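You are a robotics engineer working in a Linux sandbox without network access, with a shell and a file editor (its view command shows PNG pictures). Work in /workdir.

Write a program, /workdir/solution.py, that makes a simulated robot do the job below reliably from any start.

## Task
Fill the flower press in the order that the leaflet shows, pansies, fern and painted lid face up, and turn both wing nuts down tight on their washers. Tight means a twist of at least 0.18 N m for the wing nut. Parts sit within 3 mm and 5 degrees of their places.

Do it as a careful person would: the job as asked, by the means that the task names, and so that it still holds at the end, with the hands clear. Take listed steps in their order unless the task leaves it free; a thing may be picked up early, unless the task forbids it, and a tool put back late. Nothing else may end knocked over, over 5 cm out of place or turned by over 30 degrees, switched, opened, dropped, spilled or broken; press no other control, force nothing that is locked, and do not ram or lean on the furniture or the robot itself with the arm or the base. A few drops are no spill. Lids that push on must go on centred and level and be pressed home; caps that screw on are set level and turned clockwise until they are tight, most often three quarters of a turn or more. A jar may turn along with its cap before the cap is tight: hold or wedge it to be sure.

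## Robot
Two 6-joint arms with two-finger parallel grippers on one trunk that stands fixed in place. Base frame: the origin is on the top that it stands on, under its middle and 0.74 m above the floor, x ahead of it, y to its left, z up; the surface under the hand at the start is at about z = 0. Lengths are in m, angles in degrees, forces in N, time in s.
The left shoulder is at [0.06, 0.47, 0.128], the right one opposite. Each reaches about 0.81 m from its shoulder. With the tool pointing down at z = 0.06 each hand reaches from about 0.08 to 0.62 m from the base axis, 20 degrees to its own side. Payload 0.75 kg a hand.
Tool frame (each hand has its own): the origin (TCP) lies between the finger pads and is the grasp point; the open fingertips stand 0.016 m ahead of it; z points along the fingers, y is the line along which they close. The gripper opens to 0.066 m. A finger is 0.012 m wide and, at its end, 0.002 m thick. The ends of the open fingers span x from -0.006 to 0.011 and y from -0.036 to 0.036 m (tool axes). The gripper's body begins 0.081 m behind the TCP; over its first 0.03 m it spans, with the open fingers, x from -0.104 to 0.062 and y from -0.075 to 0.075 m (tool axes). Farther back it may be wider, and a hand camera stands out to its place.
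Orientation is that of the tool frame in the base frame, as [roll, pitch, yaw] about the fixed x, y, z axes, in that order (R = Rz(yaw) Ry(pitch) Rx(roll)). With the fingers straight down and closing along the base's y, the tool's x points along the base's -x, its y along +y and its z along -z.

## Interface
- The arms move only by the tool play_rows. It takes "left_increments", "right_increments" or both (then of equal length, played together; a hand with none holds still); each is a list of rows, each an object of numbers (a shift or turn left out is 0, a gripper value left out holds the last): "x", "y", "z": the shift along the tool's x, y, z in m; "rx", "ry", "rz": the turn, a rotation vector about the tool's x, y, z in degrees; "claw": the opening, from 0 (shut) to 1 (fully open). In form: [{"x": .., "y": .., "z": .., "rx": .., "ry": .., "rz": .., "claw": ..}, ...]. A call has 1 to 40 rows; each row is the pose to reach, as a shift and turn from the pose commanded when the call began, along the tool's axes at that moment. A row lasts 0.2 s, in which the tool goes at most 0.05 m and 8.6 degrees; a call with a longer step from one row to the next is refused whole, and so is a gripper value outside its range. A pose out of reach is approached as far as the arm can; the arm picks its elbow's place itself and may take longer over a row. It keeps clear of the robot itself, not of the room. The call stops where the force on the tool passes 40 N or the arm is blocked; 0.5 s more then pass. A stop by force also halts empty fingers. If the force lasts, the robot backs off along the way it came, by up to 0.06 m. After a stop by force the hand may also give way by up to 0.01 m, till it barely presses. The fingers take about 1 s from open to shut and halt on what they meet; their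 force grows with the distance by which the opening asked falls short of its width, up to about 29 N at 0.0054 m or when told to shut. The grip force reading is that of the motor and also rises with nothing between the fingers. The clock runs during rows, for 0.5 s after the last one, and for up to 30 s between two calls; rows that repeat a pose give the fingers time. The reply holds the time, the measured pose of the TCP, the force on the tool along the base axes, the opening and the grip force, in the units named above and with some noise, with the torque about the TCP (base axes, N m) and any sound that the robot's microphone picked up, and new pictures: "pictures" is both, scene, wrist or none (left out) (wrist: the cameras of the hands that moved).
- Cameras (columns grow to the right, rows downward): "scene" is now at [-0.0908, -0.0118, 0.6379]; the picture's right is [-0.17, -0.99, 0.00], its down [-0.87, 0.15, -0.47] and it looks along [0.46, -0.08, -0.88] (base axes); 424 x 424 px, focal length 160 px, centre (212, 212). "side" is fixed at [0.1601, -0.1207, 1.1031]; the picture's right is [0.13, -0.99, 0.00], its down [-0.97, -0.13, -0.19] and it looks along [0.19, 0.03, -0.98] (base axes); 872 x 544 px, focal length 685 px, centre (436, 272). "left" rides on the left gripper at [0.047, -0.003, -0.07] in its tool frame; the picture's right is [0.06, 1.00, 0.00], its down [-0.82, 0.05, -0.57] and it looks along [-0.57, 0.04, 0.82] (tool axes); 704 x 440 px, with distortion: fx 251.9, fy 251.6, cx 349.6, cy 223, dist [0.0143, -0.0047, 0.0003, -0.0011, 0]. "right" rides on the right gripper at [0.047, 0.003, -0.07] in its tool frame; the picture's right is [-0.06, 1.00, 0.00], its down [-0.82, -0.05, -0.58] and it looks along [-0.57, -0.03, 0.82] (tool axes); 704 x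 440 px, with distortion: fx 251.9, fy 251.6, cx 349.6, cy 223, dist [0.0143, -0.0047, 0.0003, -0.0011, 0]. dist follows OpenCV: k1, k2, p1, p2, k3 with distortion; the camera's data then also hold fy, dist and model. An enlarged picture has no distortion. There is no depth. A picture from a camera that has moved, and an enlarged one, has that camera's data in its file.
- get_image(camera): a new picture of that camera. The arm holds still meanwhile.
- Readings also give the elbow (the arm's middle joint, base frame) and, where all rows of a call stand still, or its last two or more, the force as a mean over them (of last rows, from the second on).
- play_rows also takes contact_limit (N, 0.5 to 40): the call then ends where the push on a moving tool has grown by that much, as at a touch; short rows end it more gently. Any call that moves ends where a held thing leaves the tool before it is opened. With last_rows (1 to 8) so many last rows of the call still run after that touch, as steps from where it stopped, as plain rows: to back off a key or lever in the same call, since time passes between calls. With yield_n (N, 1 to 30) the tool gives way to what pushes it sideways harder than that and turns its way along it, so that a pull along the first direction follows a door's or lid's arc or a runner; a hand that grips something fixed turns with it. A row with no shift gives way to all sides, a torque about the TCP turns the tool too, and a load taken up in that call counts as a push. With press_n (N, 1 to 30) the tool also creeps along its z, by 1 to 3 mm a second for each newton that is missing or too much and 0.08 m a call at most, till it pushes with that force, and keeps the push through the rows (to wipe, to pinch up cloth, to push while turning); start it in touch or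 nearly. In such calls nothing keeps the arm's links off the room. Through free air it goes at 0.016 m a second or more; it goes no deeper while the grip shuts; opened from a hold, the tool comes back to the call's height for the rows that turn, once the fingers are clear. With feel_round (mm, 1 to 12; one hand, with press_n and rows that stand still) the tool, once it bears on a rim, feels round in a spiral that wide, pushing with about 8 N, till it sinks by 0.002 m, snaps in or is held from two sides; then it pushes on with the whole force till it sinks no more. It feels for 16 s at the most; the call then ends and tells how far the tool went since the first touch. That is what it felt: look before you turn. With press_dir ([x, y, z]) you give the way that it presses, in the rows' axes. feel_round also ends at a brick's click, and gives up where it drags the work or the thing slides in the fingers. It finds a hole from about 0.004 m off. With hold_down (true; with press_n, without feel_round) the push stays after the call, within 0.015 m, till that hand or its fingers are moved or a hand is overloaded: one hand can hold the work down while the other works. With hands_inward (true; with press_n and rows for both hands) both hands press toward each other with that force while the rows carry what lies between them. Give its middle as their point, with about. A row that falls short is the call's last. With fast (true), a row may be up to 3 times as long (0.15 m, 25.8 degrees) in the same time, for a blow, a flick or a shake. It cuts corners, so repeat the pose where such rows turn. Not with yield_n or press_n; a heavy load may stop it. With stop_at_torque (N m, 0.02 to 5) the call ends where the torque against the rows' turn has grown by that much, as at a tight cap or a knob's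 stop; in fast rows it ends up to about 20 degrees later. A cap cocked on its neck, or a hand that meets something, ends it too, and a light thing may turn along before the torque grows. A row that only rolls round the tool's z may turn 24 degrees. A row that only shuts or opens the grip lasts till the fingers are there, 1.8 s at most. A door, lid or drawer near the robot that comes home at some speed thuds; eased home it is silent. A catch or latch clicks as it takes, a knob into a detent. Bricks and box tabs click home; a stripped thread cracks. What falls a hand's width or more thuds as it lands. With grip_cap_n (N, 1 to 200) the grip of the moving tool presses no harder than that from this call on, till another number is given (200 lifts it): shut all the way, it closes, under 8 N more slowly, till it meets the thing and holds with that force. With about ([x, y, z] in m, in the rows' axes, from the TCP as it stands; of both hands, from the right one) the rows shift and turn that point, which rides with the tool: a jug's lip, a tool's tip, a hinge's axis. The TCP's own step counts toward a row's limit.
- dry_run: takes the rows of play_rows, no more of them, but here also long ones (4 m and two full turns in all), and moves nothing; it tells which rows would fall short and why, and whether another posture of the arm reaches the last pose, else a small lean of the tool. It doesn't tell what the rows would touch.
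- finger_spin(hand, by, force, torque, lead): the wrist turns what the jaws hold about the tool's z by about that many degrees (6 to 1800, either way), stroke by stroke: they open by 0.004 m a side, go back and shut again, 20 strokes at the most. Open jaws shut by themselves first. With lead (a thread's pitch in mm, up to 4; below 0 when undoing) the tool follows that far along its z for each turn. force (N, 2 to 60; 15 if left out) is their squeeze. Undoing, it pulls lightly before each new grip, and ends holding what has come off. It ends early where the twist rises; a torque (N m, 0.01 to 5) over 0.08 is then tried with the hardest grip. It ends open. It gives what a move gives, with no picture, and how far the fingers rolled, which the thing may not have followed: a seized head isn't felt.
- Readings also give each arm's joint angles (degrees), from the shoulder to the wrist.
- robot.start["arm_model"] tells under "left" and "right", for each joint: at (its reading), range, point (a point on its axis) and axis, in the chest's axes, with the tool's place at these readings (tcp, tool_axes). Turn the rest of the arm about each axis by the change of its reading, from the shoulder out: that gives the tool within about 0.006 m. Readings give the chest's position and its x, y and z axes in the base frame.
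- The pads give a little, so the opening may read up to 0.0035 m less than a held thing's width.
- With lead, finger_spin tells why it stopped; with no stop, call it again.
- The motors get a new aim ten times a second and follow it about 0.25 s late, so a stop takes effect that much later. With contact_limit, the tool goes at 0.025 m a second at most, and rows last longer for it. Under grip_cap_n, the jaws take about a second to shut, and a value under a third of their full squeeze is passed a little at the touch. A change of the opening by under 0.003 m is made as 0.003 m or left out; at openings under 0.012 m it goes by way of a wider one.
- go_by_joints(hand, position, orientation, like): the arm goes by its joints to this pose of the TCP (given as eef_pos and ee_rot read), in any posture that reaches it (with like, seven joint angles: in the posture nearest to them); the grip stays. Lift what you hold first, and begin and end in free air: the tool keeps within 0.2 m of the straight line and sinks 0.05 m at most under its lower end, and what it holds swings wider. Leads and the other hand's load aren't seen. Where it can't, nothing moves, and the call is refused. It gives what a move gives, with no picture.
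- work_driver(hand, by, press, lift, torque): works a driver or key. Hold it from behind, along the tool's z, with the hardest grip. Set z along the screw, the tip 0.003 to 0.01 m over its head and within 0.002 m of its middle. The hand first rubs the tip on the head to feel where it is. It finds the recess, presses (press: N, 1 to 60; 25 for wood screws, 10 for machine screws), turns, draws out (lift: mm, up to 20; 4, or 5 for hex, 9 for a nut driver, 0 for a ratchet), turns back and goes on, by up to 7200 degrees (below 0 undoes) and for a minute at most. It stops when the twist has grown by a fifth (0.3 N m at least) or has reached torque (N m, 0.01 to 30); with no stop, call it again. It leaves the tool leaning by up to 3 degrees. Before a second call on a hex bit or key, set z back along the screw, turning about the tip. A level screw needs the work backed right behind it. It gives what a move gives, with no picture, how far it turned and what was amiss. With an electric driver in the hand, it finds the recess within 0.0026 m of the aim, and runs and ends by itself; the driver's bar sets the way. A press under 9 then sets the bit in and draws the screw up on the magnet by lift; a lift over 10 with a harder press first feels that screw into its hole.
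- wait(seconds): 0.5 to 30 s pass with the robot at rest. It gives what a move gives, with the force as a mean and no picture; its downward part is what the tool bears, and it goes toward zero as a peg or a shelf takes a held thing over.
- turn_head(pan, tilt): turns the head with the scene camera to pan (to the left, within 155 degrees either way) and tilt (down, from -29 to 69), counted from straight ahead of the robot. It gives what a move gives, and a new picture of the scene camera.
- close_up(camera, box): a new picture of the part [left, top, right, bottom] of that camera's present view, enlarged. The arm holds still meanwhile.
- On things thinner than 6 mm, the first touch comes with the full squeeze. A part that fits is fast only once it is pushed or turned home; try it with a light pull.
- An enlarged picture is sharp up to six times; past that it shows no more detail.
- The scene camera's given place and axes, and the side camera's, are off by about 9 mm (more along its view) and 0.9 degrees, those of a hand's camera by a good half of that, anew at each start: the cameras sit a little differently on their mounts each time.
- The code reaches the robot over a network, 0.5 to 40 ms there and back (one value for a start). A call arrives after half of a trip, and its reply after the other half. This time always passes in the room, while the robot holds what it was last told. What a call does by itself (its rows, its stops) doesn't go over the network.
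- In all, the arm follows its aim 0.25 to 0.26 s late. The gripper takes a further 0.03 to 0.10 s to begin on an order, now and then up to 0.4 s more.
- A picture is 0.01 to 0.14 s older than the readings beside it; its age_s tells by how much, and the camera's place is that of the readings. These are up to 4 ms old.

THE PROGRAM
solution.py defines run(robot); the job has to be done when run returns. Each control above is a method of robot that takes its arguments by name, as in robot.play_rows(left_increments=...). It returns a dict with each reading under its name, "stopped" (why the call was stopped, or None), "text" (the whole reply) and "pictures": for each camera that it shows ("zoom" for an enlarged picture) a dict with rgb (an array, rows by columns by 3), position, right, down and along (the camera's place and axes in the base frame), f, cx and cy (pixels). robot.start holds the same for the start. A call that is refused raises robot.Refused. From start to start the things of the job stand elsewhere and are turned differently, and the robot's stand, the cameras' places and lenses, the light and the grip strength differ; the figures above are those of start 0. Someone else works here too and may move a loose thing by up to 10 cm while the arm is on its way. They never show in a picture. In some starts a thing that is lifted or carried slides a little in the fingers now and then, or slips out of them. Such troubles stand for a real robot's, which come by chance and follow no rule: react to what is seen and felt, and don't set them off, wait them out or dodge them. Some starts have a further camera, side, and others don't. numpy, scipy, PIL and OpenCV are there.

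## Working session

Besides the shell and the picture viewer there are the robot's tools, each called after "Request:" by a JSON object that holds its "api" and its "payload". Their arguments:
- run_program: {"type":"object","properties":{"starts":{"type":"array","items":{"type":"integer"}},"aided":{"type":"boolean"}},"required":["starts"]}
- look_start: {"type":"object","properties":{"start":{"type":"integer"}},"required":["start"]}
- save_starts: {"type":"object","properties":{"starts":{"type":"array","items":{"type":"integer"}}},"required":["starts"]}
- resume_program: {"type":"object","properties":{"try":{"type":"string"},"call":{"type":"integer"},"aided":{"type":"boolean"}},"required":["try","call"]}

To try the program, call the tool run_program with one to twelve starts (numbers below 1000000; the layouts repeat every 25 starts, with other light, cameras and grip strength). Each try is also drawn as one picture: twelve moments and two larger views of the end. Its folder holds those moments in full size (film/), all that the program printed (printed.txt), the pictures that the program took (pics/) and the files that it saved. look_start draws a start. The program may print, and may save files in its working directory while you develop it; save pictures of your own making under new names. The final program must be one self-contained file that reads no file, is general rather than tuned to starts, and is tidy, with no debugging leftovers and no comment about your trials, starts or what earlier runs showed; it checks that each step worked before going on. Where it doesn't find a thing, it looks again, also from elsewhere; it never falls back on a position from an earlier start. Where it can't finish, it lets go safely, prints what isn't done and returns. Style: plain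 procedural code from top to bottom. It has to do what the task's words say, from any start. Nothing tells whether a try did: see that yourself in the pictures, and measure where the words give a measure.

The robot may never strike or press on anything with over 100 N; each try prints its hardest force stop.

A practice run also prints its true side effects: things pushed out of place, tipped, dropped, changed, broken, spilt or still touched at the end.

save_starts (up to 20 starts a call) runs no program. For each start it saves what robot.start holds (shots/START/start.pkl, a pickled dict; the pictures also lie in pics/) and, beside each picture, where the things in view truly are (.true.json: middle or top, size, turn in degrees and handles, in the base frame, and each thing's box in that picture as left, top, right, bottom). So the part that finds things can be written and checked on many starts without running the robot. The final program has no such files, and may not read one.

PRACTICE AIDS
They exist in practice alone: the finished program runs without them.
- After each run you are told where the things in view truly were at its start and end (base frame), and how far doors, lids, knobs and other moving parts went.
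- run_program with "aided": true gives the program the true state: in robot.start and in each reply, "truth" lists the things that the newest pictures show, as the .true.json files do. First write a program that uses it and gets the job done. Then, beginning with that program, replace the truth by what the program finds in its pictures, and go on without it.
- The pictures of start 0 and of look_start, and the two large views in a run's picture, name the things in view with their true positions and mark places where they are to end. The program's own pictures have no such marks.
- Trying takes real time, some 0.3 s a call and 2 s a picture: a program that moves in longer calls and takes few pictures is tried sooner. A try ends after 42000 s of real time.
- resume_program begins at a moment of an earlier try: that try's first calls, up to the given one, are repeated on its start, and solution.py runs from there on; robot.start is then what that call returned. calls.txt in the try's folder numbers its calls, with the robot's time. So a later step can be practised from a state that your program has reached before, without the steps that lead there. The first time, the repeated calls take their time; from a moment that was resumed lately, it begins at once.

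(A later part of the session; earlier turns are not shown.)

```bash
cd /workdir; ls; wc -l src/*.py; cat dev/build.py; cat dev/m0.py
```

```text
__pycache__
dev
pics
runs
shots
solution.py
src
start0
  601 src/p1_core.py
  331 src/p2_vision.py
  375 src/p3_hands.py
  403 src/p4_task.py
 1710 total
"""build.py main.py [run_folder call]  -> development solution.py"""
import sys,glob,pickle,zlib,base64
src=''.join(open(f).read() for f in sorted(glob.glob('/workdir/src/p*.py')))
src=src.replace('#D ','')
state,base='',0
if len(sys.argv)>2:
    base=int(sys.argv[3]); M=pickle.loads(zlib.decompress(open(f'/workdir/runs/{sys.argv[2]}/log.pkl.z','rb').read()))[1]
    state=base64.b64encode(zlib.compress(M[base])).decode()
open('/workdir/solution.py','w').write(src+open('/workdir/dev/debug.py').read()+''.join(open('/workdir/dev/'+f).read() for f in sys.argv[1].split('+'))+f'\n_BASE={base}\n_STATE={state!r}\n')
```

```bash
cd /workdir; cat src/p1_core.py
```

```text
"""Fill the flower press in the leaflet's order and turn both wing nuts tight.

Everything is measured in the frame of the project board (x away from the robot, y to the left, z up).
The grid printed on the board tells where a hand camera truly is, and that keeps each arm calibrated.
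"""
import cv2
import numpy as np
from scipy import ndimage
from scipy.optimize import least_squares
from scipy.spatial.transform import Rotation

RAD = np.pi / 180
UP = np.array([0.0, 0.0, 1.0])

# The board: height of its top, half size, and the spacing and origin of its grid.
MAT = 0.013
BOARD = np.array([0.19, 0.44])
GRID = 0.0254
GRID_ORIGIN = np.array([-0.160, 0.420])

# The hand: full opening, and the corners of the open fingertips in the tool frame.
OPENING = 0.066
TIP = 0.016
TIP_CORNERS = np.array([[0.0082, -0.033, TIP], [-0.0018, -0.033, TIP], [0.0082, 0.033, TIP], [-0.0018, 0.033, TIP]])

# How far each joint rests behind its command after moving down or up its range; learnt further at work.
FRICTION_LAG = np.array([[-0.12, -2.2, -0.7, -0.1, -0.17, -0.12], [0.12, -0.15, 0.0, 0.1, 0.17, 0.12]]) * RAD
LAG_RANGE = np.array([0.3, 1.0, 0.7, 0.35, 0.45, 0.4]) * RAD
SHOULDER, ELBOW = np.eye(6)[1:3]

# Spread of an arm's unknown errors: joint zeros, wrist sag, place of its foot, place and turn of its camera.
ERROR_SPREAD = np.r_[0.03, 0.01, 0.01, 0.04, 0.04, 0.04, 0.01, 0.01, 0.02, 0.02, 0.002, [0.006] * 3, [0.008] * 3]


class Setback(Exception):
    """A step did not work out; the message says what was seen or felt."""


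# ---------------------------------------------------------------- geometry

def rot_y(a):
    return np.array([[np.cos(a), 0, np.sin(a)], [0, 1, 0], [-np.sin(a), 0, np.cos(a)]])


def rot_z(a):
    return np.array([[np.cos(a), -np.sin(a), 0], [np.sin(a), np.cos(a), 0], [0, 0, 1]])


def turn(vector):
    return cv2.Rodrigues(np.array(vector, float))[0]


def turn_vector(R):
    return Rotation.from_matrix(R).as_rotvec()


def wrap(value, period=2 * np.pi):
    return (value + period / 2) % period - period / 2


def norm(v):
    return np.linalg.norm(v, axis=-1)


def heading(v):
    return np.arctan2(v[1], v[0])


def tilt_of(R):
    return np.arccos(np.clip(R[2, 2], -1, 1))


def tool_down(yaw, lean=0.0):
    """Tool axes with the camera looking toward yaw and the fingers leaning that way by lean."""
    return rot_z(yaw) @ rot_y(np.pi - lean)


def jacobian(function, x, step=1e-5):
    y = function(x)
    return y, np.column_stack([(function(x + step * e) - y) / step for e in np.eye(len(x))])


# ---------------------------------------------------------------- arm model

def make_arm(start, name):
    model = start["arm_model"][name]
    used = [0, 1, 3, 4, 5, 6]
    shoulder, elbow, wrist = (np.array(model["point"][j]) for j in (1, 3, 5))
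    upper = elbow - shoulder
    side = np.sign(shoulder[1])
    outward = rot_z(-side * model["at"][0] * RAD)[:, 0]
    arm = dict(name=name, side=side, shoulder=shoulder + start["chest position"],
               lengths=(norm(upper), norm(wrist - elbow), norm(model["tcp"] - wrist)),
               crook=np.arctan2(upper @ outward, upper[2]) - model["at"][1] * RAD,
               limits=np.array(model["range"])[used] * RAD, lag=FRICTION_LAG.copy(),
               errors=np.zeros(len(ERROR_SPREAD)), spread=np.diag(ERROR_SPREAD ** 2), held=None, calibrated=False)
    p, R = read_pose(start, name)
    view = make_view(start["pictures"][name])
    arm["mount"] = (R.T @ (view["p"] - p), R.T @ view["R"])
    arm["q"] = inverse(arm, p, R)
    arm["aim"] = arm["q"].copy()
    return arm


def read_pose(reply, name):
    R = Rotation.from_euler("xyz", reply[name + "_ee_rot"], degrees=True).as_matrix()
    return np.array(reply[name + "_eef_pos"], float), R


def forward(arm, q):
    """The pose that the robot reads for joint angles q, in its own frame."""
    upper, fore, hand = arm["lengths"]
    forearm = rot_z(q[0]) @ rot_y(q[1] + q[2])
    R = forearm @ rot_z(q[3]) @ rot_y(q[4]) @ rot_z(q[5])
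    elbow = arm["shoulder"] + upper * (rot_z(q[0]) @ rot_y(q[1] + arm["crook"]))[:, 2]
    return elbow + fore * forearm[:, 2] + hand * R[:, 2], R


def inverse(arm, p, R):
    upper, fore, hand = arm["lengths"]
    d = p - hand * R[:, 2] - arm["shoulder"]
    bend = np.arccos(np.clip((d @ d - upper ** 2 - fore ** 2) / (2 * upper * fore), -1, 1))
    lift = np.arctan2(norm(d[:2]), d[2]) - np.arctan2(fore * np.sin(bend), upper + fore * np.cos(bend))
    W = (rot_z(heading(d)) @ rot_y(lift + bend)).T @ R
    return np.array([heading(d), lift - arm["crook"], bend + arm["crook"],
                     heading(W[:, 2]), tilt_of(W), np.arctan2(W[2, 1], -W[2, 0])])


def joint_errors(q, errors):
    forearm = rot_y(q[1] + q[2]) @ rot_z(q[3])
    moment = np.cross((forearm @ rot_y(q[4]))[:, 2], -UP)
    return errors[:6] + [0, 0, 0, errors[6] * moment @ forearm[:, 2], errors[7] * moment @ forearm[:, 1], 0]


def hand_pose(w, arm, q=None, errors=None):
    """Where the tool truly is, on the board."""
    q = arm["q"] if q is None else q
    errors = arm["errors"] if errors is None else errors
    p, R = forward(arm, q + joint_errors(q, errors))
    origin, axes = w["board"]
    return axes.T @ (p + errors[8:11] - origin), axes.T @ R


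def camera_mount(arm, errors):
    return arm["mount"][0] + errors[11:14], turn(errors[14:17]) @ arm["mount"][1]


def camera_pose(w, arm, q, errors):
    p, R = hand_pose(w, arm, q, errors)
    place, axes = camera_mount(arm, errors)
    return p + R @ place, R @ axes


def joints_for(w, arm, p, R):
    """The joint readings at which the tool truly has this pose on the board."""
    origin, axes = w["board"]
    q = inverse(arm, origin + axes @ p - arm["errors"][8:11], axes @ R)
    return q - joint_errors(q, arm["errors"])


def ease(w, arm, p, R):
    """The angle that is left to the nearest joint limit, stretched elbow or straight wrist."""
    q = joints_for(w, arm, p, R)
    room = np.minimum(q - arm["limits"][:, 0], arm["limits"][:, 1] - q).min() - 4 * RAD
    return min(room, q[2] - arm["crook"] - 16 * RAD, q[4] - 15 * RAD)


def learn(arm, misfit, noise):
    """One Kalman step on the arm's errors, for a misfit that should be zero."""
    y, J = jacobian(misfit, arm["errors"])
    gain = arm["spread"] @ J.T @ np.linalg.inv(J @ arm["spread"] @ J.T + noise)
    arm["errors"] = arm["errors"] - gain @ y
    arm["spread"] = arm["spread"] - gain @ J @ arm["spread"]


# ---------------------------------------------------------------- moving

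def take_readings(w, reply):
    for arm in w["arms"]:
        arm["q"] = inverse(arm, *read_pose(reply, arm["name"]))
        arm["joints"] = reply[arm["name"] + "_joint angles"]
        arm["gap"] = reply[arm["name"] + "_finger_gap"]
        arm["torque"] = np.array(reply[arm["name"] + "_ft_torque"])
    return reply


def play(w, arm, poses, claws=None, **options):
    """Send the tool through poses given in the robot's frame."""
    p0, R0 = forward(arm, arm["aim"])
    rows = []
    for i, (p, R) in enumerate(poses):
        values = np.r_[R0.T @ (p - p0), turn_vector(R0.T @ R) / RAD]
        rows.append(dict(zip(("x", "y", "z", "rx", "ry", "rz"), np.round(values, 6).tolist())))
        if claws is not None:
            rows[-1]["claw"] = float(np.clip(claws[i] / OPENING, 0, 1))
    reply = take_readings(w, w["robot"].play_rows(**{arm["name"] + "_increments": rows}, **options))
    arm["aim"] = arm["q"].copy() if reply["stopped"] else inverse(arm, *poses[-1])
    return reply


def line(arm, start, end, speed):
    """Poses along the straight line between two sets of joint angles, easing in and out."""
    (p0, R0), (p1, _) = forward(arm, start), forward(arm, end)
    parts = [R0] + [forward(arm, start + (end - start) * s)[1] for s in (0.25, 0.5, 0.75, 1)]
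    angle = 4 * max(norm(turn_vector(a.T @ b)) for a, b in zip(parts, parts[1:]))
    count = int(np.ceil(1.4 * max(norm(p1 - p0) / (0.2 * speed), angle / (8 * RAD), 0.1)))
    t = np.arange(1, count + 1) / count
    return [(p0 + (p1 - p0) * s, forward(arm, start + (end - start) * s)[1]) for s in t - 0.4 * np.sin(2 * np.pi * t) / (2 * np.pi)]


def drive(w, arm, poses):
    """Play any number of poses, and watch for stops and for the loss of what is held."""
    while poses:
        turned = np.cumsum([0] + [norm(turn_vector(a[1].T @ b[1])) for a, b in zip(poses, poses[1:40])])
        count = np.searchsorted(turned, 150 * RAD)
        reply, poses = play(w, arm, poses[:count]), poses[count:]
        if reply["stopped"]:
            raise Setback(f"the {arm['name']} arm was stopped: {reply['stopped']}")
        if arm["held"] and arm["gap"] < arm["held"]["gap"] - 0.004:
            raise Setback(f"the {arm['held']['kind']} is no longer between the fingers")


def eased(arm, q, aim):
    """The command aim, but with shoulder and elbow amid their friction at the angles q, where they do not creep."""
    return np.where(SHOULDER + ELBOW, q + arm["lag"].mean(0), aim)


def step_joints(w, arm, goal, speed=0.15, rest=4, free=True):
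    """Take up each joint's friction lag, then go straight to goal. In free air, ease off there and learn the lag."""
    need = goal - arm["q"]
    moving = abs(need) > 0.06 * RAD
    way = ((need > 0).astype(int), np.arange(6))
    idle = eased(arm, arm["q"], arm["aim"])
    taut, aim = (np.where(moving, q + arm["lag"][way], idle) for q in (arm["q"], goal))
    poses = line(arm, arm["aim"], taut, 0.23) + line(arm, taut, aim, speed) + [forward(arm, aim)] * rest
    drive(w, arm, poses + [forward(arm, eased(arm, goal, aim))] * (free and rest > 0))
    if free and rest > 0:
        seen = np.clip(aim - arm["q"], FRICTION_LAG[way] - LAG_RANGE, FRICTION_LAG[way] + LAG_RANGE)
        arm["lag"][way] += moving * 0.4 * (seen - arm["lag"][way])


def reach(w, arm, p, R):
    if ease(w, arm, p, R) < -8 * RAD:
        raise Setback(f"the {arm['name']} arm does not reach {np.round(p, 3)}")
    return joints_for(w, arm, p, R)


def move(w, arm, p, R, speed=0.15, free=True):
    step_joints(w, arm, reach(w, arm, p, R), speed, free=free)


def dipped(w, arm, q, height):
    """The joint angles q, with the shoulder alone turned until the grasp point is at that height."""
    for _ in range(3):
        q = q + SHOULDER * (hand_pose(w, arm, q)[0][2] - height) / norm((forward(arm, q)[0] - arm["shoulder"])[:2])
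    return q


def settle(w, arm, p, R, above, within, lever=0.03, slant=1.5 * RAD, tries=14):
    """Come to rest above a pose, so that a dip of the shoulder takes points within lever of the fingertips that close to theirs.

    Small misses are corrected by the wrist alone, which may slant the tool so much. Gives whether it got close enough.
    """
    def misses(q):
        now, axes = hand_pose(w, arm, dipped(w, arm, q, p[2]))
        return np.r_[(now + TIP * axes[:, 2] - p - TIP * R[:, 2])[:2], turn_vector(axes @ R.T)]

    hover = dipped(w, arm, reach(w, arm, p, R), p[2] + above)
    for count in range(tries + 1):
        miss, J = jacobian(misses, arm["q"])
        level = -0.002 < hand_pose(w, arm)[0][2] - p[2] - above < 0.003
        if level and norm(miss[2:4]) < slant and np.hypot(norm(miss[:2]), lever * miss[4]) < within * (1 + count / 14):
            #D if within < 0.001: say('settled', count, miss[:2] * 1000, miss[2:] / RAD)
            return True
        goal = arm["q"] - np.r_[0, 0, 0, np.linalg.lstsq(J[[0, 1, 4], 3:], miss[[0, 1, 4]], rcond=None)[0]]
        if norm(miss[:2]) > 0.01 or norm(misses(goal)[2:4]) > 0.7 * slant:
            goal = hover
        if count < tries:
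            step_joints(w, arm, goal if level else dipped(w, arm, goal, p[2] + above), 0.1)
    #D say('unsettled', miss[:2] * 1000, miss[2:] / RAD)
    return False


def dip(w, arm, height):
    """Go down a short way by the shoulder alone; the other joints rest, and so the line-up is kept."""
    step_joints(w, arm, dipped(w, arm, arm["q"], height), 0.04, free=False)
    if 0.0012 < hand_pose(w, arm)[0][2] - height < 0.0045:
        drive(w, arm, [forward(arm, arm["aim"] + dipped(w, arm, arm["q"], height) - arm["q"])] * 4)


def roll(w, arm, by, step=22.5 * RAD, **options):
    """Turn the tool about its own axis, clockwise from above if by is positive. Gives why it was stopped, if it was."""
    angles = np.linspace(0, by / RAD, int(np.ceil(abs(by) / step)) + 1)[1:]
    rows = [dict(rz=float(angle)) for angle in np.r_[angles, angles[-1]]]
    reply = take_readings(w, w["robot"].play_rows(**{arm["name"] + "_increments": rows}, **options))
    arm["aim"] = arm["q"].copy() if reply["stopped"] else arm["aim"] + by * np.eye(6)[5]
    return reply["stopped"]


def set_fingers(w, arm, gap, force=200):
    here = forward(arm, eased(arm, arm["q"], arm["aim"]))
    play(w, arm, [here] * 3, [gap] * 3, grip_cap_n=force)


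def fix_command(w, arm):
    """Rows count from the commanded pose, which is not read out: in free air, set it to a known one."""
    p, R = forward(arm, arm["aim"])
    angles = Rotation.from_matrix(R).as_euler("xyz", degrees=True)
    try:
        take_readings(w, w["robot"].go_by_joints(hand=arm["name"], position=p.tolist(), orientation=angles.tolist(), like=arm["joints"]))
    except w["robot"].Refused:
        pass


def park(w, arm):
    """Raise the arm out of the head camera's view, above its own end of the board."""
    p, R = forward(arm, arm["aim"])
    spot = arm["shoulder"] + [0.18, 0, 0.2]
    if norm(p - spot) > 0.03:
        if p[2] < 0.14:
            rise(w, arm, 0.15)
        drive(w, arm, line(arm, arm["aim"], inverse(arm, spot, tool_down(0)), 0.22))
        fix_command(w, arm)


def rise(w, arm, height):
    """Go up to a height, drawing in toward the shoulder where the arm is too short."""
    p, R = hand_pose(w, arm)
    if p[2] < height - 0.004:
        goal = np.r_[p[:2], height]
        inward = w["board"][1].T @ -rot_z(arm["q"][0])[:, 0]
        while joints_for(w, arm, goal, R)[2] < arm["crook"] + 14 * RAD:
            goal = goal + 0.002 * inward
        step_joints(w, arm, joints_for(w, arm, goal, R), 0.1, rest=0)


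# ---------------------------------------------------------------- cameras

def make_view(picture):
    focal = np.array([picture["f"], picture.get("fy", picture["f"])], float)
    centre = np.array([picture["cx"], picture["cy"]], float)
    rgb = np.ascontiguousarray(picture["rgb"], np.uint8)
    if "dist" in picture:
        K = np.array([[focal[0], 0, centre[0]], [0, focal[1], centre[1]], [0, 0, 1]])
        maps = cv2.initUndistortRectifyMap(K, np.array(picture["dist"], float), None, K, rgb.shape[1::-1], cv2.CV_32FC1)
        rgb = cv2.remap(rgb, *maps, cv2.INTER_CUBIC, borderMode=cv2.BORDER_REPLICATE)
    axes = Rotation.from_matrix(np.column_stack([picture["right"], picture["down"], picture["along"]])).as_matrix()
    return dict(rgb=rgb, focal=focal, centre=centre, p=np.array(picture["position"], float), R=axes)


def project(view, points):
    d = (points - view["p"]) @ view["R"]
    return d[..., :2] / np.maximum(d[..., 2:], 1e-3) * view["focal"] + view["centre"]


def sight_lines(view, pixels):
    d = (pixels - view["centre"]) / view["focal"]
    return np.concatenate([d, np.ones_like(d[..., :1])], -1) @ view["R"].T


def on_level(view, pixels, z):
    d = sight_lines(view, pixels)
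    return view["p"] + d * (z - view["p"][2]) / d[..., 2:]


def tones(rgb, blur=1.0):
    """Blueness, greenness and lightness of each pixel, as logarithms."""
    log = np.log(cv2.GaussianBlur(rgb.astype(np.float32), (0, 0), blur) + 4)
    return log[..., 2] - log[..., 0], log[..., 1] - (log[..., 0] + log[..., 2]) / 2, log.mean(-1)


def mat_pixels(rgb):
    blue, green, light = tones(rgb)
    rough = (blue > 0.15) & (blue < 0.9) & (abs(green) < 0.12) & (light > 4.0)
    if rough.sum() < 500:
        return rough & False
    b, g, l = (np.median(t[rough]) for t in (blue, green, light))
    return (abs(blue - b) < 0.4 * b + 0.02) & (abs(green - g) < 0.05) & (light > l - 0.55) & (light < l + 0.45)


def shrink(mask, by):
    return cv2.erode(mask.astype(np.uint8), np.ones((2 * by + 1,) * 2, np.uint8), borderValue=0) > 0


def grow(mask, by):
    return cv2.dilate(mask.astype(np.uint8), cv2.getStructuringElement(cv2.MORPH_ELLIPSE, (2 * by + 1,) * 2)) > 0


def biggest_outline(mask):
    outlines = cv2.findContours(mask.astype(np.uint8), cv2.RETR_EXTERNAL, cv2.CHAIN_APPROX_NONE)[0]
    if not outlines:
        raise Setback("the picture does not show what was looked for")
    return max(outlines, key=cv2.contourArea)[:, 0]


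def grid_points(view):
    """Points on the board's thin light lines, with the direction across each line."""
    mat = shrink(mat_pixels(view["rgb"]), 4)
    if mat.sum() < 500:
        return np.zeros((0, 2)), np.zeros((0, 2))
    gy, gx = np.gradient(cv2.GaussianBlur(view["rgb"].astype(np.float32).mean(-1), (0, 0), 1.3))
    (gxy, gxx), gyy = np.gradient(gx), np.gradient(gy, axis=0)
    weight = (np.maximum(np.hypot((gxx - gyy) / 2, gxy) - (gxx + gyy) / 2, 0) * mat) ** 2
    angle = np.arctan2(cv2.GaussianBlur(-2 * gxy * weight, (0, 0), 3), cv2.GaussianBlur((gyy - gxx) * weight, (0, 0), 3)) / 2
    nx, ny = np.cos(angle), np.sin(angle)
    crest = -(gxx * nx * nx + 2 * gxy * nx * ny + gyy * ny * ny)
    offset = (gx * nx + gy * ny) / np.maximum(crest, 1e-6)
    found = mat & (abs(offset) < 0.6) & (crest > max(3 * np.median(abs(gxx + gyy)[mat]), 0.15))
    across = np.stack([nx[found], ny[found]], -1)
    pixels = np.argwhere(found)[:, ::-1] + across * offset[found][:, None]
    d = sight_lines(view, pixels)
    steep = d[:, 2] < -0.4 * norm(d)
    return pixels[steep], across[steep]


def grid_coordinates(view, pixels, across):
    """For each line point: the board axis that it marks, its place on it, metres a pixel, and if it lines up."""
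    d, R = sight_lines(view, pixels), view["R"]
    slope = (MAT - view["p"][2]) * (R[:2, :2] - d[:, :2, None] / d[:, 2, None, None] * R[2, :2])
    slope = slope / d[:, 2, None, None] / view["focal"][0]
    match = abs(np.einsum("nij,nj->ni", slope, across)) / norm(slope)
    pick = (np.arange(len(d)), match.argmax(1))
    return pick[1], on_level(view, pixels, MAT)[pick], norm(slope)[pick], match[pick] > 0.96


def level_by_lines(view, pixels, across, spread):
    """The camera's axes from the directions of the longer pieces of line."""
    axis, _, _, good = grid_coordinates(view, pixels, across)
    normals, along, weights = [], [], []
    for a in (0, 1):
        some = pixels[good & (axis == a)]
        columns, rows = np.round(some).astype(int).T
        drawn = np.zeros(view["rgb"].shape[:2], bool)
        drawn[rows, columns] = True
        piece = ndimage.label(grow(drawn, 2))[0][rows, columns]
        for k in np.flatnonzero(np.bincount(piece, minlength=1) >= 14):
            points = some[piece == k]
            _, size, ways = np.linalg.svd(points - points.mean(0), full_matrices=False)
            if size[1] < 0.5 * np.sqrt(len(points)):
                normal = np.cross(*sight_lines(view, points.mean(0) + np.outer([0, 1], ways[0])))
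                normals.append(normal / norm(normal))
                along.append(np.eye(3)[1 - a])
                weights.append(1 / ((0.6 / size[0]) ** 2 + 0.004 ** 2))
    change = np.zeros(3)
    for scale in (0.1, 0.06, 0.04, 0.03, 0.02, 0.015, 0.01) if len(normals) > 3 else ():
        turned = np.array(normals) @ turn(change).T
        miss, J = (turned * along).sum(1), np.cross(turned, along)
        weight = np.array(weights) / (1 + (miss / scale) ** 2) ** 2
        change -= np.linalg.solve(J.T * weight @ J + np.eye(3) / spread ** 2, J.T @ (miss * weight) + change / spread ** 2)
    return turn(change) @ view["R"]


def place_by_grid(view, rough):
    """The view with its camera's true pose and that pose's covariance, or None where too little grid shows."""
    pixels, across = grid_points(view)
    if len(pixels) < 200:
        return None
    fit = dict(view)
    if rough:
        fit["R"] = level_by_lines(view, pixels, across, 0.04)
        axis, place, size, good = grid_coordinates(fit, pixels, across)
        height = view["p"][2] - MAT
        heights = height + np.arange(-0.02, 0.02, 0.0005)
        beats = np.exp(2j * np.pi * np.outer(heights / height, place - view["p"][axis]) / GRID) * good / (1 + (size / 0.0008) ** 2)
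        sums = np.array([beats[:, axis == a].sum(1) for a in (0, 1)])
        best = abs(sums).sum(0).argmax()
        shift = wrap(GRID_ORIGIN - np.angle(sums[:, best]) * GRID / (2 * np.pi) - view["p"][:2], GRID)
        fit["p"] = np.r_[view["p"][:2] + shift, MAT + heights[best]]
    pull = np.diag([1 / 0.001 ** 2] * 3 + [1 / 0.005 ** 2] * 3) * (0.01 if rough else 2)
    for scale in (6, 4, 3, 2, 1.5, 1, 1, 1):
        axis, place, size, good = grid_coordinates(fit, pixels, across)
        d = sight_lines(fit, pixels)
        blur = np.hypot(size, 0.0004)
        miss = wrap(place - GRID_ORIGIN[axis], GRID) / blur
        slide = np.eye(3)[axis] - np.outer(d[np.arange(len(d)), axis] / d[:, 2], UP)
        J = np.c_[slide, np.cross(d, slide) * (MAT - fit["p"][2]) / d[:, 2:]] / blur[:, None]
        good &= size < GRID / 8
        weight = good / (1 + (miss / scale) ** 2) ** 2
        info = J.T * weight @ J + pull
        moved = np.r_[fit["p"] - view["p"], turn_vector(fit["R"] @ view["R"].T)]
        change = -np.linalg.solve(info, J.T @ (miss * weight) + pull @ moved)
        fit["p"], fit["R"] = fit["p"] + change[:3], turn(change[3:]) @ fit["R"]
    on_line = good & (abs(miss) < 1)
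    if on_line.sum() < max(150, 0.85 * good.sum()):
        return None
    return dict(fit, spread=10 * np.linalg.inv(info))


def learn_from_view(w, arm, q, view):
    def misfit(errors):
        p, R = camera_pose(w, arm, q, errors)
        return np.r_[p - view["p"], turn_vector(R @ view["R"].T)]

    arm["spread"][:6, :6] += np.diag([0.0003] * 3 + [0.001] * 3) ** 2
    learn(arm, misfit, view["spread"] + np.diag([0.0001] * 3 + [0.0007] * 3) ** 2)


def hand_picture(w, arm):
    view = make_view(w["robot"].get_image(camera=arm["name"])["pictures"][arm["name"]])
    view["p"], view["R"] = camera_pose(w, arm, arm["q"], arm["errors"])
    return view


def look(w, arm):
    """A picture from the hand, with the camera's pose on the board."""
    take_readings(w, w["robot"].wait(seconds=0.5))
    view = hand_picture(w, arm)
    placed = place_by_grid(view, False) or place_by_grid(view, True)
    if placed and norm(placed["p"] - view["p"]) < 0.008:
        learn_from_view(w, arm, arm["q"], placed)
        view["p"], view["R"] = camera_pose(w, arm, arm["q"], arm["errors"])
    return view


def calibrate_hand(w, arm):
    """Learn the arm's errors from its fingertips and from the grid, as seen in several postures."""
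    side, shots = arm["side"], []
    arm.update(errors=np.zeros(len(ERROR_SPREAD)), spread=np.diag(ERROR_SPREAD ** 2))
    for x, y, z, yaw, lean in ((-0.17, 0.30, 0.19, 0, 0), (-0.09, 0.27, 0.15, 100, 0), (-0.10, 0.20, 0.15, 30, 25),
                               (-0.14, 0.24, 0.15, 170, 0), (-0.10, 0.20, 0.15, -20, 0)):
        move(w, arm, np.array([x, side * y, z]), tool_down(-side * yaw * RAD, lean * RAD), speed=0.2)
        take_readings(w, w["robot"].wait(seconds=0.5))
        shots.append((arm["q"], hand_picture(w, arm)))

    # The fingers are what stays dark in all of the pictures.
    grey = np.sort([view["rgb"].max(-1) for _, view in shots], axis=0)[-2].astype(np.float32)
    grey = cv2.resize(cv2.GaussianBlur(grey, (0, 0), 0.5), None, fx=4, fy=4, interpolation=cv2.INTER_CUBIC)
    middle, low = 4 * (shots[0][1]["centre"] + [0, 60]).astype(int)
    dark = grey < (np.median(grey[:low // 2]) + np.percentile(grey[low:], 25)) / 2
    corners = []
    for inward, left in ((1, 0), (-1, middle)):
        outline = (biggest_outline(dark[:low, left:left + middle]) + [left, 0] + 0.5) / 4 - 0.5
        corners += [outline[(outline @ way).argmax()] for way in ([inward * 0.85, -0.55], [inward, 0.12])]

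    def corner_misfit(errors):
        place, axes = camera_mount(arm, errors)
        return (project(dict(shots[0][1], p=place, R=axes), TIP_CORNERS) - corners).ravel()

    for blur in (6, 1):
        learn(arm, corner_misfit, blur ** 2 * np.diag([0.5, 1, 0.5, 2.5] * 2) ** 2)

    # The board's corner in the first picture tells which line of the grid is which.
    used = 0
    for q, view in shots:
        view["p"], view["R"] = camera_pose(w, arm, q, arm["errors"])
        placed = place_by_grid(view, True)
        if placed and not used:
            rim = on_level(placed, biggest_outline(shrink(grow(shrink(mat_pixels(view["rgb"]), 2), 4), 1)), MAT)
            corner = np.array([np.percentile(rim[:, 0], 1), side * np.percentile(side * rim[:, 1], 99)])
            placed["p"][:2] += GRID * np.round((BOARD * [-1, side] - corner) / GRID)
        if placed:
            learn_from_view(w, arm, q, dict(placed, spread=placed["spread"] * 100))
            learn_from_view(w, arm, q, placed)
            used += 1
        elif not used:
            break
    if used < 3:
        raise Setback(f"the {arm['name']} hand's camera does not show the board's grid")
    arm["calibrated"] = True


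def head_picture(w, corners):
    """An enlarged picture from the head that takes in these points of the board."""
    pixels = project(w["head"], corners)
    middle, half = (pixels.min(0) + pixels.max(0)) / 2, np.ptp(pixels, axis=0).max() / 2 + 2
    size = np.array(w["head"]["rgb"].shape[1::-1])
    half = min(half, size.min() / 2)
    middle = np.clip(middle, half, size - half)
    reply = w["robot"].close_up(camera="scene", box=np.round(np.r_[middle - half, middle + half]).astype(int).tolist())
    return dict(make_view(reply["pictures"]["zoom"]), p=w["head"]["p"], R=w["head"]["R"])


def find_board(w):
    """Find the board by its outline, and from then on place the head camera relative to it."""
    w["head"] = make_view(take_readings(w, w["robot"].turn_head(pan=-8, tilt=55))["pictures"]["scene"])
    rim = on_level(w["head"], biggest_outline(grow(shrink(mat_pixels(w["head"]["rgb"]), 1), 3)), MAT)
    middle = (rim.min(0) + rim.max(0)) / 2
    view = head_picture(w, middle + np.array([[x, y, 0] for x in (-0.24, 0.26) for y in (-0.52, 0.52)]))
    mat = mat_pixels(view["rgb"])
    near = abs(on_level(view, np.indices(mat.shape)[::-1].transpose(1, 2, 0), MAT) - middle)[..., :2] < BOARD + 0.07
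    whole = np.zeros(mat.shape, np.uint8)
    cv2.fillPoly(whole, [biggest_outline(grow(shrink(mat & near.all(-1), 1), 8))], 1)
    cv2.fillPoly(whole, [cv2.convexHull(np.argwhere(grow(shrink(mat, 1), 2) & (whole > 0))[:, ::-1])], 2)
    outline = biggest_outline(whole == 2).astype(float)
    (x, y), _, angle = cv2.minAreaRect(on_level(view, outline, MAT)[:, :2].astype(np.float32))
    origin, axes = np.array([x, y, 0]), rot_z(wrap(angle, 90) * RAD)

    def placed(change):
        return dict(view, p=axes.T @ (view["p"] - origin) + change[:3], R=turn(change[3:]) @ axes.T @ view["R"])

    def misfit(change):
        beyond = (abs(on_level(placed(change), outline, MAT)[:, :2]) - BOARD).max(1)
        return np.r_[beyond / 0.002, change / 0.02]

    fit = least_squares(misfit, np.zeros(6), loss="cauchy", x_scale=0.01)
    if np.mean(abs(fit.fun) < 2) < 0.7:
        raise Setback("the head camera does not show the project board")
    w["board"] = (origin, axes)
    w["head"].update(p=placed(fit.x)["p"], R=placed(fit.x)["R"])
```

```bash
cd /workdir; cat src/p2_vision.py
```

```text
# ---------------------------------------------------------------- the parts

def block(x, y, z):
    return np.array([[a, b, c] for a in x for b in y for c in z], float)


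def disc(radius, z, x=0.0, count=24):
    angles = np.arange(count) * 2 * np.pi / count
    return np.array([[x + radius * np.cos(a), radius * np.sin(a), c] for a in angles for c in z])


def plate(thickness, *colours):
    rims = [disc(0.004, [thickness], x) for x in (-STUD, STUD)]
    return dict(solids=[block(np.linspace(-0.095, 0.095, 11), (-0.027, 0.027), (0, thickness))], rims=rims, width=0.054,
                height=thickness, colours=colours, cell=0.002, rests=[(0, rot_z(a * RAD)) for a in range(0, 180, 4)])


# Each part has its origin in the middle of its underside. A rest is a height and turn at which it is looked for.
RISER = 0.021
STUD, STUD_TOP = 0.08, 0.074
HUB = 0.0069
WING = np.array([[6.8, 3.2], [14, 6.2], [17.6, 15.1], [14.8, 19.8], [10.3, 18.8], [5.3, 10.2]]) / 1000
NUT_RESTS = ([(0, rot_z(a * RAD)) for a in range(0, 180, 15)]
             + [(z, rot_z(a * RAD) @ rot_y(pitch * RAD) @ rot_z(roll * RAD)) for a in range(0, 360, 15)
                for z, pitch, roll in ((HUB, 90, -16), (HUB, 90, 0), (HUB, 90, 16), (0.0102, 115, 0))])
PARTS = {
    "base": dict(plate(0.0165, "wood"), rims=[]),
    "card": plate(0.004, "wood"),
    "felt": plate(0.004, "red"),
    "pansies": plate(0.004, "pale", "purple"),
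    "fern": plate(0.004, "pale", "leaf"),
    "lid": plate(0.012, "teal", "petal"),
    "washer": dict(solids=[disc(0.012, [0.003])], rims=[disc(0.0038, [0.003])], width=0.024, height=0.003, colours=("steel",),
                   cell=0.001, rests=[(0, np.eye(3))]),
    "nut": dict(solids=[disc(HUB, (0, 0.0096))] + [np.array([[x, s * r, z] for r, z in WING for x in (-0.0015, 0.0015)]) for s in (-1, 1)],
                rims=[], width=2 * WING[2, 0], height=WING[:, 1].max(), colours=("brass",), cell=0.001, rests=NUT_RESTS),
    "studs": dict(solids=[np.r_[disc(0.003, np.linspace(0.054, STUD_TOP - 0.0015, 3), x), disc(0.0019, [STUD_TOP], x)] for x in (-STUD, STUD)],
                  rims=[], colours=("steel",), open_below=0.056),
}
PRINTS = dict(pansies="purple", fern="leaf", lid="petal")

# The layers in the leaflet's order, and the press as one body at each stage of its filling.
LEAFLET = ["card", "pansies", "felt", "card", "fern", "felt", "card", "lid"]
STAGES = ["base"] + [f"press filled to layer {n + 1}" for n in range(len(LEAFLET))]
for below, stage, layer in zip(STAGES, STAGES[1:], LEAFLET):
    PARTS[stage] = dict(plate(PARTS[below]["height"] + PARTS[layer]["height"], *{*PARTS[below]["colours"], *PARTS[layer]["colours"]}), rims=[])
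FILLED = STAGES[-1]


def is_plate(kind):
    return kind not in ("washer", "nut")


def placed_solids(kind, p, R):
    return [p + solid @ R.T for solid in PARTS[kind]["solids"]]


def finger_solids(gap):
    return [np.r_[block((-0.002, 0.0082), side * (gap / 2 + np.array([0, 0.002])), [TIP]),
                  block((-0.026, 0.032), side * (gap / 2 + np.array([0, 0.009])), [-0.045]),
                  block((-0.02, 0.02), [side * (gap / 2 + 0.024)], (-0.045, -0.065))] for side in (-1, 1)]


# ---------------------------------------------------------------- finding and measuring parts

def ramp(value, low, high):
    return np.clip((value - low) / (high - low), 0, 1)


def study(view, camera):
    """Add to a view how well each pixel fits each colour, judged against the board as this camera shows it."""
    mat = shrink(mat_pixels(view["rgb"]), 2)
    blue, green, light = tones(view["rgb"], 0.7)
    if mat.mean() > 0.08 or "mat" not in camera:
        camera["mat"] = [np.median(t[mat]) for t in (blue, green, light)]
    blue, green, light = (t - m for t, m in zip((blue, green, light), camera["mat"]))
    warm, cool, lit = ramp(blue, -0.5, -0.68), ramp(blue, -0.3, -0.1), ramp(light, -1.2, -0.8)
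    grey = ramp(blue, -0.12, -0.26) * ramp(blue, -0.72, -0.58) * ramp(abs(green), 0.16, 0.09)
    view["colours"] = dict(
        mat=ramp(np.hypot(blue, 2 * green), 0.34, 0.18), wood=warm * ramp(abs(green - 0.05), 0.18, 0.11) * lit,
        brass=ramp(blue, -0.35, -0.55) * ramp(green, 0.03, 0.11) * ramp(green, 0.36, 0.28), red=warm * ramp(green, -0.1, -0.2),
        teal=cool * ramp(green, 0.12, 0.24), purple=cool * ramp(green, -0.08, -0.18), leaf=ramp(blue, -0.28, -0.42) * ramp(green, 0.16, 0.26),
        pale=ramp(blue, -0.12, -0.24) * ramp(blue, -0.78, -0.66) * ramp(light, 0.28, 0.44),
        petal=ramp(green, 0.14, 0.06) * ramp(light, 0.2, 0.4), steel=grey * ramp(light, -0.8, -0.5))
    view["light"] = light
    beyond = abs(on_level(view, np.indices(mat.shape)[::-1].transpose(1, 2, 0), MAT)[..., :2]) > BOARD - 0.003
    view["table"] = beyond.any(-1) & (view["colours"]["wood"] > 0.3)
    view["smooth"] = cv2.GaussianBlur(view["rgb"].astype(np.float32), (0, 0), 0.6)
    view["seen"] = shrink(np.ones(mat.shape, bool), 3)
    return view


def hull(view, solid):
    """The corners of a convex solid that make its outline in a view, in order, and their pixels."""
    solid = solid[(solid - view["p"]) @ view["R"][:, 2] > 0.008]
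    pixels = project(view, solid)
    order = cv2.convexHull(pixels.astype(np.float32), returnPoints=False)[:, 0] if len(solid) > 2 else []
    return solid[order], pixels[order]


def silhouette(view, solids):
    mask = np.zeros(view["rgb"].shape[:2], np.uint8)
    for solid in solids:
        pixels = hull(view, solid)[1]
        if len(pixels):
            cv2.fillConvexPoly(mask, np.round(pixels * 8).astype(np.int32), 1, shift=3)
    return mask > 0


def without(view, solids):
    return dict(view, seen=view["seen"] & ~grow(silhouette(view, solids), 3))


def sample(image, pixels):
    pixels = pixels.astype(np.float32)
    return cv2.remap(image.astype(np.float32, copy=False), pixels[..., 0], pixels[..., 1], cv2.INTER_LINEAR)


def likeness(view, kind):
    return np.max([view["colours"][colour] for colour in PARTS[kind]["colours"]], axis=0)


def level_grid(centre, half, cell, z):
    x, y = (c + cell * np.arange(-round(h / cell), round(h / cell) + 1) for c, h in zip(centre, half))
    return np.stack(np.broadcast_arrays(x[None], y[:, None], z), -1)


def search(view, kind, centre, half, least):
    """Rough poses, with their scores, at which a part lying at centre's height and within half of it matches the view."""
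    part = PARTS[kind]
    cell, level = part["cell"], centre[2] + (0.008 if kind == "nut" else part["height"])
    pad = int(max(norm(solid).max() for solid in part["solids"]) * 1.15 / cell) + 5
    grid = level_grid(centre[:2], np.array([half, half]) + pad * cell, cell, level)
    pixels = project(view, grid)
    seen = sample(view["seen"] & ~(view["table"] & ("wood" in part["colours"])), pixels)
    match = seen * (2 * sample(likeness(view, kind), pixels) - 1)
    if (match > 0).sum() < 60:
        return []
    ray = np.r_[centre[:2], level] - view["p"]
    found = []
    for lift, R in part["rests"]:
        z, inside = centre[2] + lift, np.zeros((2 * pad + 1,) * 2, np.uint8)
        for k, solid in enumerate(part["solids"] + part["rims"]):
            solid = solid @ R.T + z * UP
            flat = (solid[:, :2] - np.outer(solid[:, 2] - level, ray[:2] / ray[2])) / cell + pad
            cv2.fillConvexPoly(inside, cv2.convexHull(np.round(flat * 8).astype(np.int32)), int(k < len(part["solids"])), shift=3)
        ring = grow(inside, 3) & (inside == 0)
        pattern = (inside / inside.sum() - ring / ring.sum()).astype(np.float32)
        score = cv2.matchTemplate(match, pattern, cv2.TM_CCORR) / np.maximum(cv2.matchTemplate(seen, abs(pattern), cv2.TM_CCORR), 1.3)
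        peaks = (score > least) & (score == cv2.dilate(score, np.ones((9, 9), np.uint8)))
        found += [(score[i, j], np.r_[grid[i + pad, j + pad, :2], z], R) for i, j in np.argwhere(peaks)]
    return sorted(found, key=lambda f: -f[0])


def outline(view, kind, p, R):
    """Points along the part's visible outline, and the way out of the part in the picture."""
    part = PARTS[kind]
    loops = [hull(view, solid) for solid in placed_solids(kind, p, R)]
    count = len(loops)
    loops += [hull(view, p + rim @ R.T) for rim in part["rims"]]
    points, ways = [np.zeros((0, 3))], [np.zeros((0, 2))]
    for k, (corners, pixels) in enumerate(loops):
        if len(corners) < 3:
            continue
        sides = np.roll(pixels, -1, 0) - pixels
        ends = np.r_[0, np.cumsum(np.minimum(norm(sides), 900))]
        marks = np.arange(0.5, ends[-1], 4 if count == 1 and k == 0 and ends[-1] > 400 else 1.2)
        i = np.searchsorted(ends, marks) - 1
        some = corners[i] + (np.roll(corners, -1, 0) - corners)[i] * ((marks - ends[i]) / np.diff(ends)[i])[:, None]
        way = sides[i][:, ::-1] * [1, -1] / norm(sides[i])[:, None] * (1 if k < count else -1)
        keep = (some - p) @ R[:, 2] > part.get("open_below", -1)
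        for _, other in loops[:k] + loops[k + 1:count] if k < count else ():
            if len(other) > 2:
                outward = (np.roll(other, -1, 0) - other)[:, ::-1] * [1, -1]
                keep &= (((project(view, some) + 1.5 * way)[:, None] - other) * outward).sum(-1).max(1) > 0
        points.append(some[keep])
        ways.append(way[keep])
    points, ways = np.concatenate(points), np.concatenate(ways)
    shown = sample(view["seen"], project(view, points)[None])[0] > 0.9 if len(points) else []
    return points[shown], ways[shown]


def edges(view, like, pixels, ways, span):
    """How far along each way the part's edge lies, and how clear that edge is."""
    steps = np.arange(-span - 3, span + 3.1, 0.5)
    lines = pixels[:, None] + steps[:, None] * ways[:, None]
    colour, like, seen = sample(view["smooth"], lines), sample(like, lines), sample(view["seen"], lines)
    slope = norm(np.gradient(colour, 0.5, axis=1)) / (colour.mean(-1).mean(1, keepdims=True) + 20)
    slope = ndimage.gaussian_filter1d(slope, 1, axis=1)
    like = ndimage.uniform_filter1d(like, 4, axis=1)
    before, after, middle = like[:, 2:-10], like[:, 10:-2], slope[:, 6:-6]
    crest = (middle >= slope[:, 5:-7]) & (middle > slope[:, 7:-5]) & (seen[:, 6:-6] > 0.9)
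    clear = crest * np.sqrt(middle) * ramp(middle, 0.015, 0.04) * (0.1 + before) * (0.3 + np.maximum(before - after, 0))
    rows, best = np.arange(len(lines)), (clear * np.exp(-0.7 * (steps[6:-6] / span) ** 2)).argmax(1)
    a, b, c = (slope[rows, best + 6 + k] for k in (-1, 0, 1))
    offset = steps[best + 6] + 0.5 * np.clip((c - a) / (2 * np.maximum(2 * b - a - c, 1e-9)), -0.5, 0.5)
    return offset, np.minimum(clear[rows, best] / 0.2, 1)


def freedom(x=0.0, z=0.0, tilt=0.0, yaw=0.0):
    """The ways in which a pose may be off, as columns: shift, and turn about the part's origin."""
    return np.diag([x, x, z, tilt * RAD, tilt * RAD, yaw * RAD])


def fit_outline(view, kind, p, R, free, slack):
    """Fit a pose that is within about slack of the part to its edges. Gives the pose and the share of edge found."""
    like, amounts, start = likeness(view, kind), np.zeros(free.shape[1]), (p, R)
    widest = float(np.clip(slack * view["focal"][0] / norm(p - view["p"]), 3, 24))
    share = 0.0
    for span in np.round(np.r_[np.geomspace(widest, 3, 5), 2.5, 2.5] * 2) / 2:
        points, ways = outline(view, kind, p, R)
        if len(points) < 20:
            return p, R, 0.0
        own, pixels = (points - p) @ R, project(view, points)
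        offset, clear = edges(view, like, pixels, ways, span)
        for scale in span * np.array([0.8, 0.5, 0.3]):
            d = (p + own @ R.T - view["p"]) @ view["R"]
            pull = np.c_[ways, -(ways * d[:, :2]).sum(1) / d[:, 2]] @ view["R"].T * view["focal"][0] / d[:, 2:]
            J = np.c_[pull, np.cross(own @ R.T, pull)] @ free
            miss = offset - ((project(view, p + own @ R.T) - pixels) * ways).sum(1)
            weight = clear / (1 + (miss / scale) ** 2) ** 2 / (6 * scale ** 2)
            amounts += np.linalg.solve(J.T * weight @ J + np.eye(len(amounts)), J.T @ (miss * weight) - amounts)
            change = free @ amounts
            p, R = start[0] + change[:3], turn(change[3:]) @ start[1]
        share = np.mean((abs(miss) < 1.3) * ramp(clear, 0.1, 0.4))
    return p, R, share


def overlap(view, kind, p, R):
    """How well the part's colour fills its outline and ends there: 1 at best."""
    inside = silhouette(view, placed_solids(kind, p, R))
    ring = grow(inside, int(np.clip(0.003 * view["focal"][0] / norm(p - view["p"]), 2, 8))) & ~inside & view["seen"]
    ring &= ~(view["table"] & ("wood" in PARTS[kind]["colours"]))
    inside &= view["seen"]
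    if min(inside.sum(), ring.sum()) < 30:
        return 0.0
    like = likeness(view, kind)
    return like[inside].mean() - like[ring].mean()


def mean_in(view, image, solids):
    inside = silhouette(view, solids) & view["seen"]
    return image[inside].mean() if inside.sum() > 3 else np.nan


def shows_hole(view, kind, p, R, x):
    """Whether the part's colour gives way at one of its holes; None where that is out of sight."""
    z = [PARTS[kind]["height"]]
    hole, face = (project(view, p + disc(radius, z, x) @ R.T)[None] for radius in (0.0015, 0.008))
    if sample(view["seen"], hole).min() < 0.9:
        return None
    change = [np.median(sample(image, face)) - np.percentile(sample(image, hole), 25) for image in (view["light"], likeness(view, kind))]
    return bool(max(change) > 0.25)


def shows_studs(view, kind, p, R):
    heights = (PARTS[kind]["height"] + 0.002, max(MAT + STUD_TOP - p[2] - 0.006, 0.018))
    shafts = [mean_in(view, view["colours"]["steel"], [p + disc(0.002, heights, x) @ R.T]) for x in (-STUD, STUD)]
    return any(share > 0.4 for share in shafts) and not any(share < 0.2 for share in shafts)


def is_genuine(view, kind, p, R):
    """Tell a part from other things of its colour and size: by its print, its studs or its holes."""
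    part = PARTS[kind]
    if not is_plate(kind):
        return kind == "nut" or shows_hole(view, kind, p, R, 0) is not False
    middle = [p + block((-0.05, 0.05), (-0.015, 0.015), [part["height"]]) @ R.T]
    if kind in PRINTS and not mean_in(view, view["colours"][PRINTS[kind]], middle) > 0.12:
        return False
    if kind in ("card", "felt") and mean_in(view, view["colours"]["pale"], middle) > 0.3:
        return False
    if kind in STAGES:
        return kind == FILLED or shows_studs(view, kind, p, R)
    return any(shows_hole(view, kind, p, R, x) for x in (-STUD, STUD))


def around(p, by):
    return [p + by * np.array(way) for way in ([0, 0, 0], [1, 0, 0], [-1, 0, 0], [0, 1, 0], [0, -1, 0])]


def measure(view, kind, centre, half):
    """The parts of a kind that a view shows within half of centre, each with its fitted pose and a score."""
    found, tried = [], []
    for _, p, R in search(view, kind, centre, half, 0.3):
        middle = p + R[:, 2] * PARTS[kind]["height"] / 2
        if sum(norm(middle - other) < PARTS[kind]["width"] / 2 for other in tried) >= (4 if kind == "nut" else 1):
            continue
        tried.append(middle)
        free = freedom(0.006, 0.006, 3, 6)
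        if kind in STAGES:
            _, p, R = (search(view, kind, p, 0.02, 0.3) + [(0, p, R)])[0]
        if kind == "nut":
            free = np.c_[freedom(0.003, 0.0003, 1.5, 10), np.r_[0, 0, 0, 15 * RAD * R[:, 2]]]
        guesses = [p, p - 0.008 * R[:, 0], p + 0.008 * R[:, 0]] if is_plate(kind) else around(p, 0.0015)
        p, R, share = max((fit_outline(view, kind, guess, R, free, 3 * PARTS[kind]["cell"]) for guess in guesses), key=lambda fit: fit[2])
        score = (overlap(view, kind, p, R) + share) / 2
        if score > 0.4 and is_genuine(view, kind, p, R):
            found.append(dict(kind=kind, p=p, R=R, score=score))
    return distinct(found)


def middle_of(thing):
    return thing["p"] + thing["R"][:, 2] * PARTS[thing["kind"]]["height"] / 2


def spine(thing):
    """Points along the middle of a part; all of it lies within about half its width of them."""
    reach = 0.07 * is_plate(thing["kind"])
    return middle_of(thing) + np.outer(np.linspace(-reach, reach, 15), thing["R"][:, 0])


def apart(a, b):
    return norm(spine(a)[:, None, :2] - spine(b)[:, :2]).min()


def distinct(things):
    kept = []
    for thing in sorted(things, key=lambda t: -t["score"]):
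        if all(apart(thing, other) > PARTS[thing["kind"]]["width"] / 2 for other in kept):
            kept.append(thing)
    return kept


def scan(views, kind, level):
    """All parts of a kind that lie on the board at about that height, in the head's pictures of its two halves."""
    tiles = [(0, 0.22, 0.25)] if is_plate(kind) else [(x, y, 0.08) for x in (-0.15, 0, 0.15) for y in (0.075, 0.225, 0.375)]
    found = [thing for view, side in zip(views, (1, -1)) for x, y, half in tiles
             for thing in measure(view, kind, np.array([x, side * y, level]), half)]
    return distinct([thing for thing in found if (abs(middle_of(thing)[:2]) < BOARD + 0.03 * (thing["score"] > 0.7)).all()])
```

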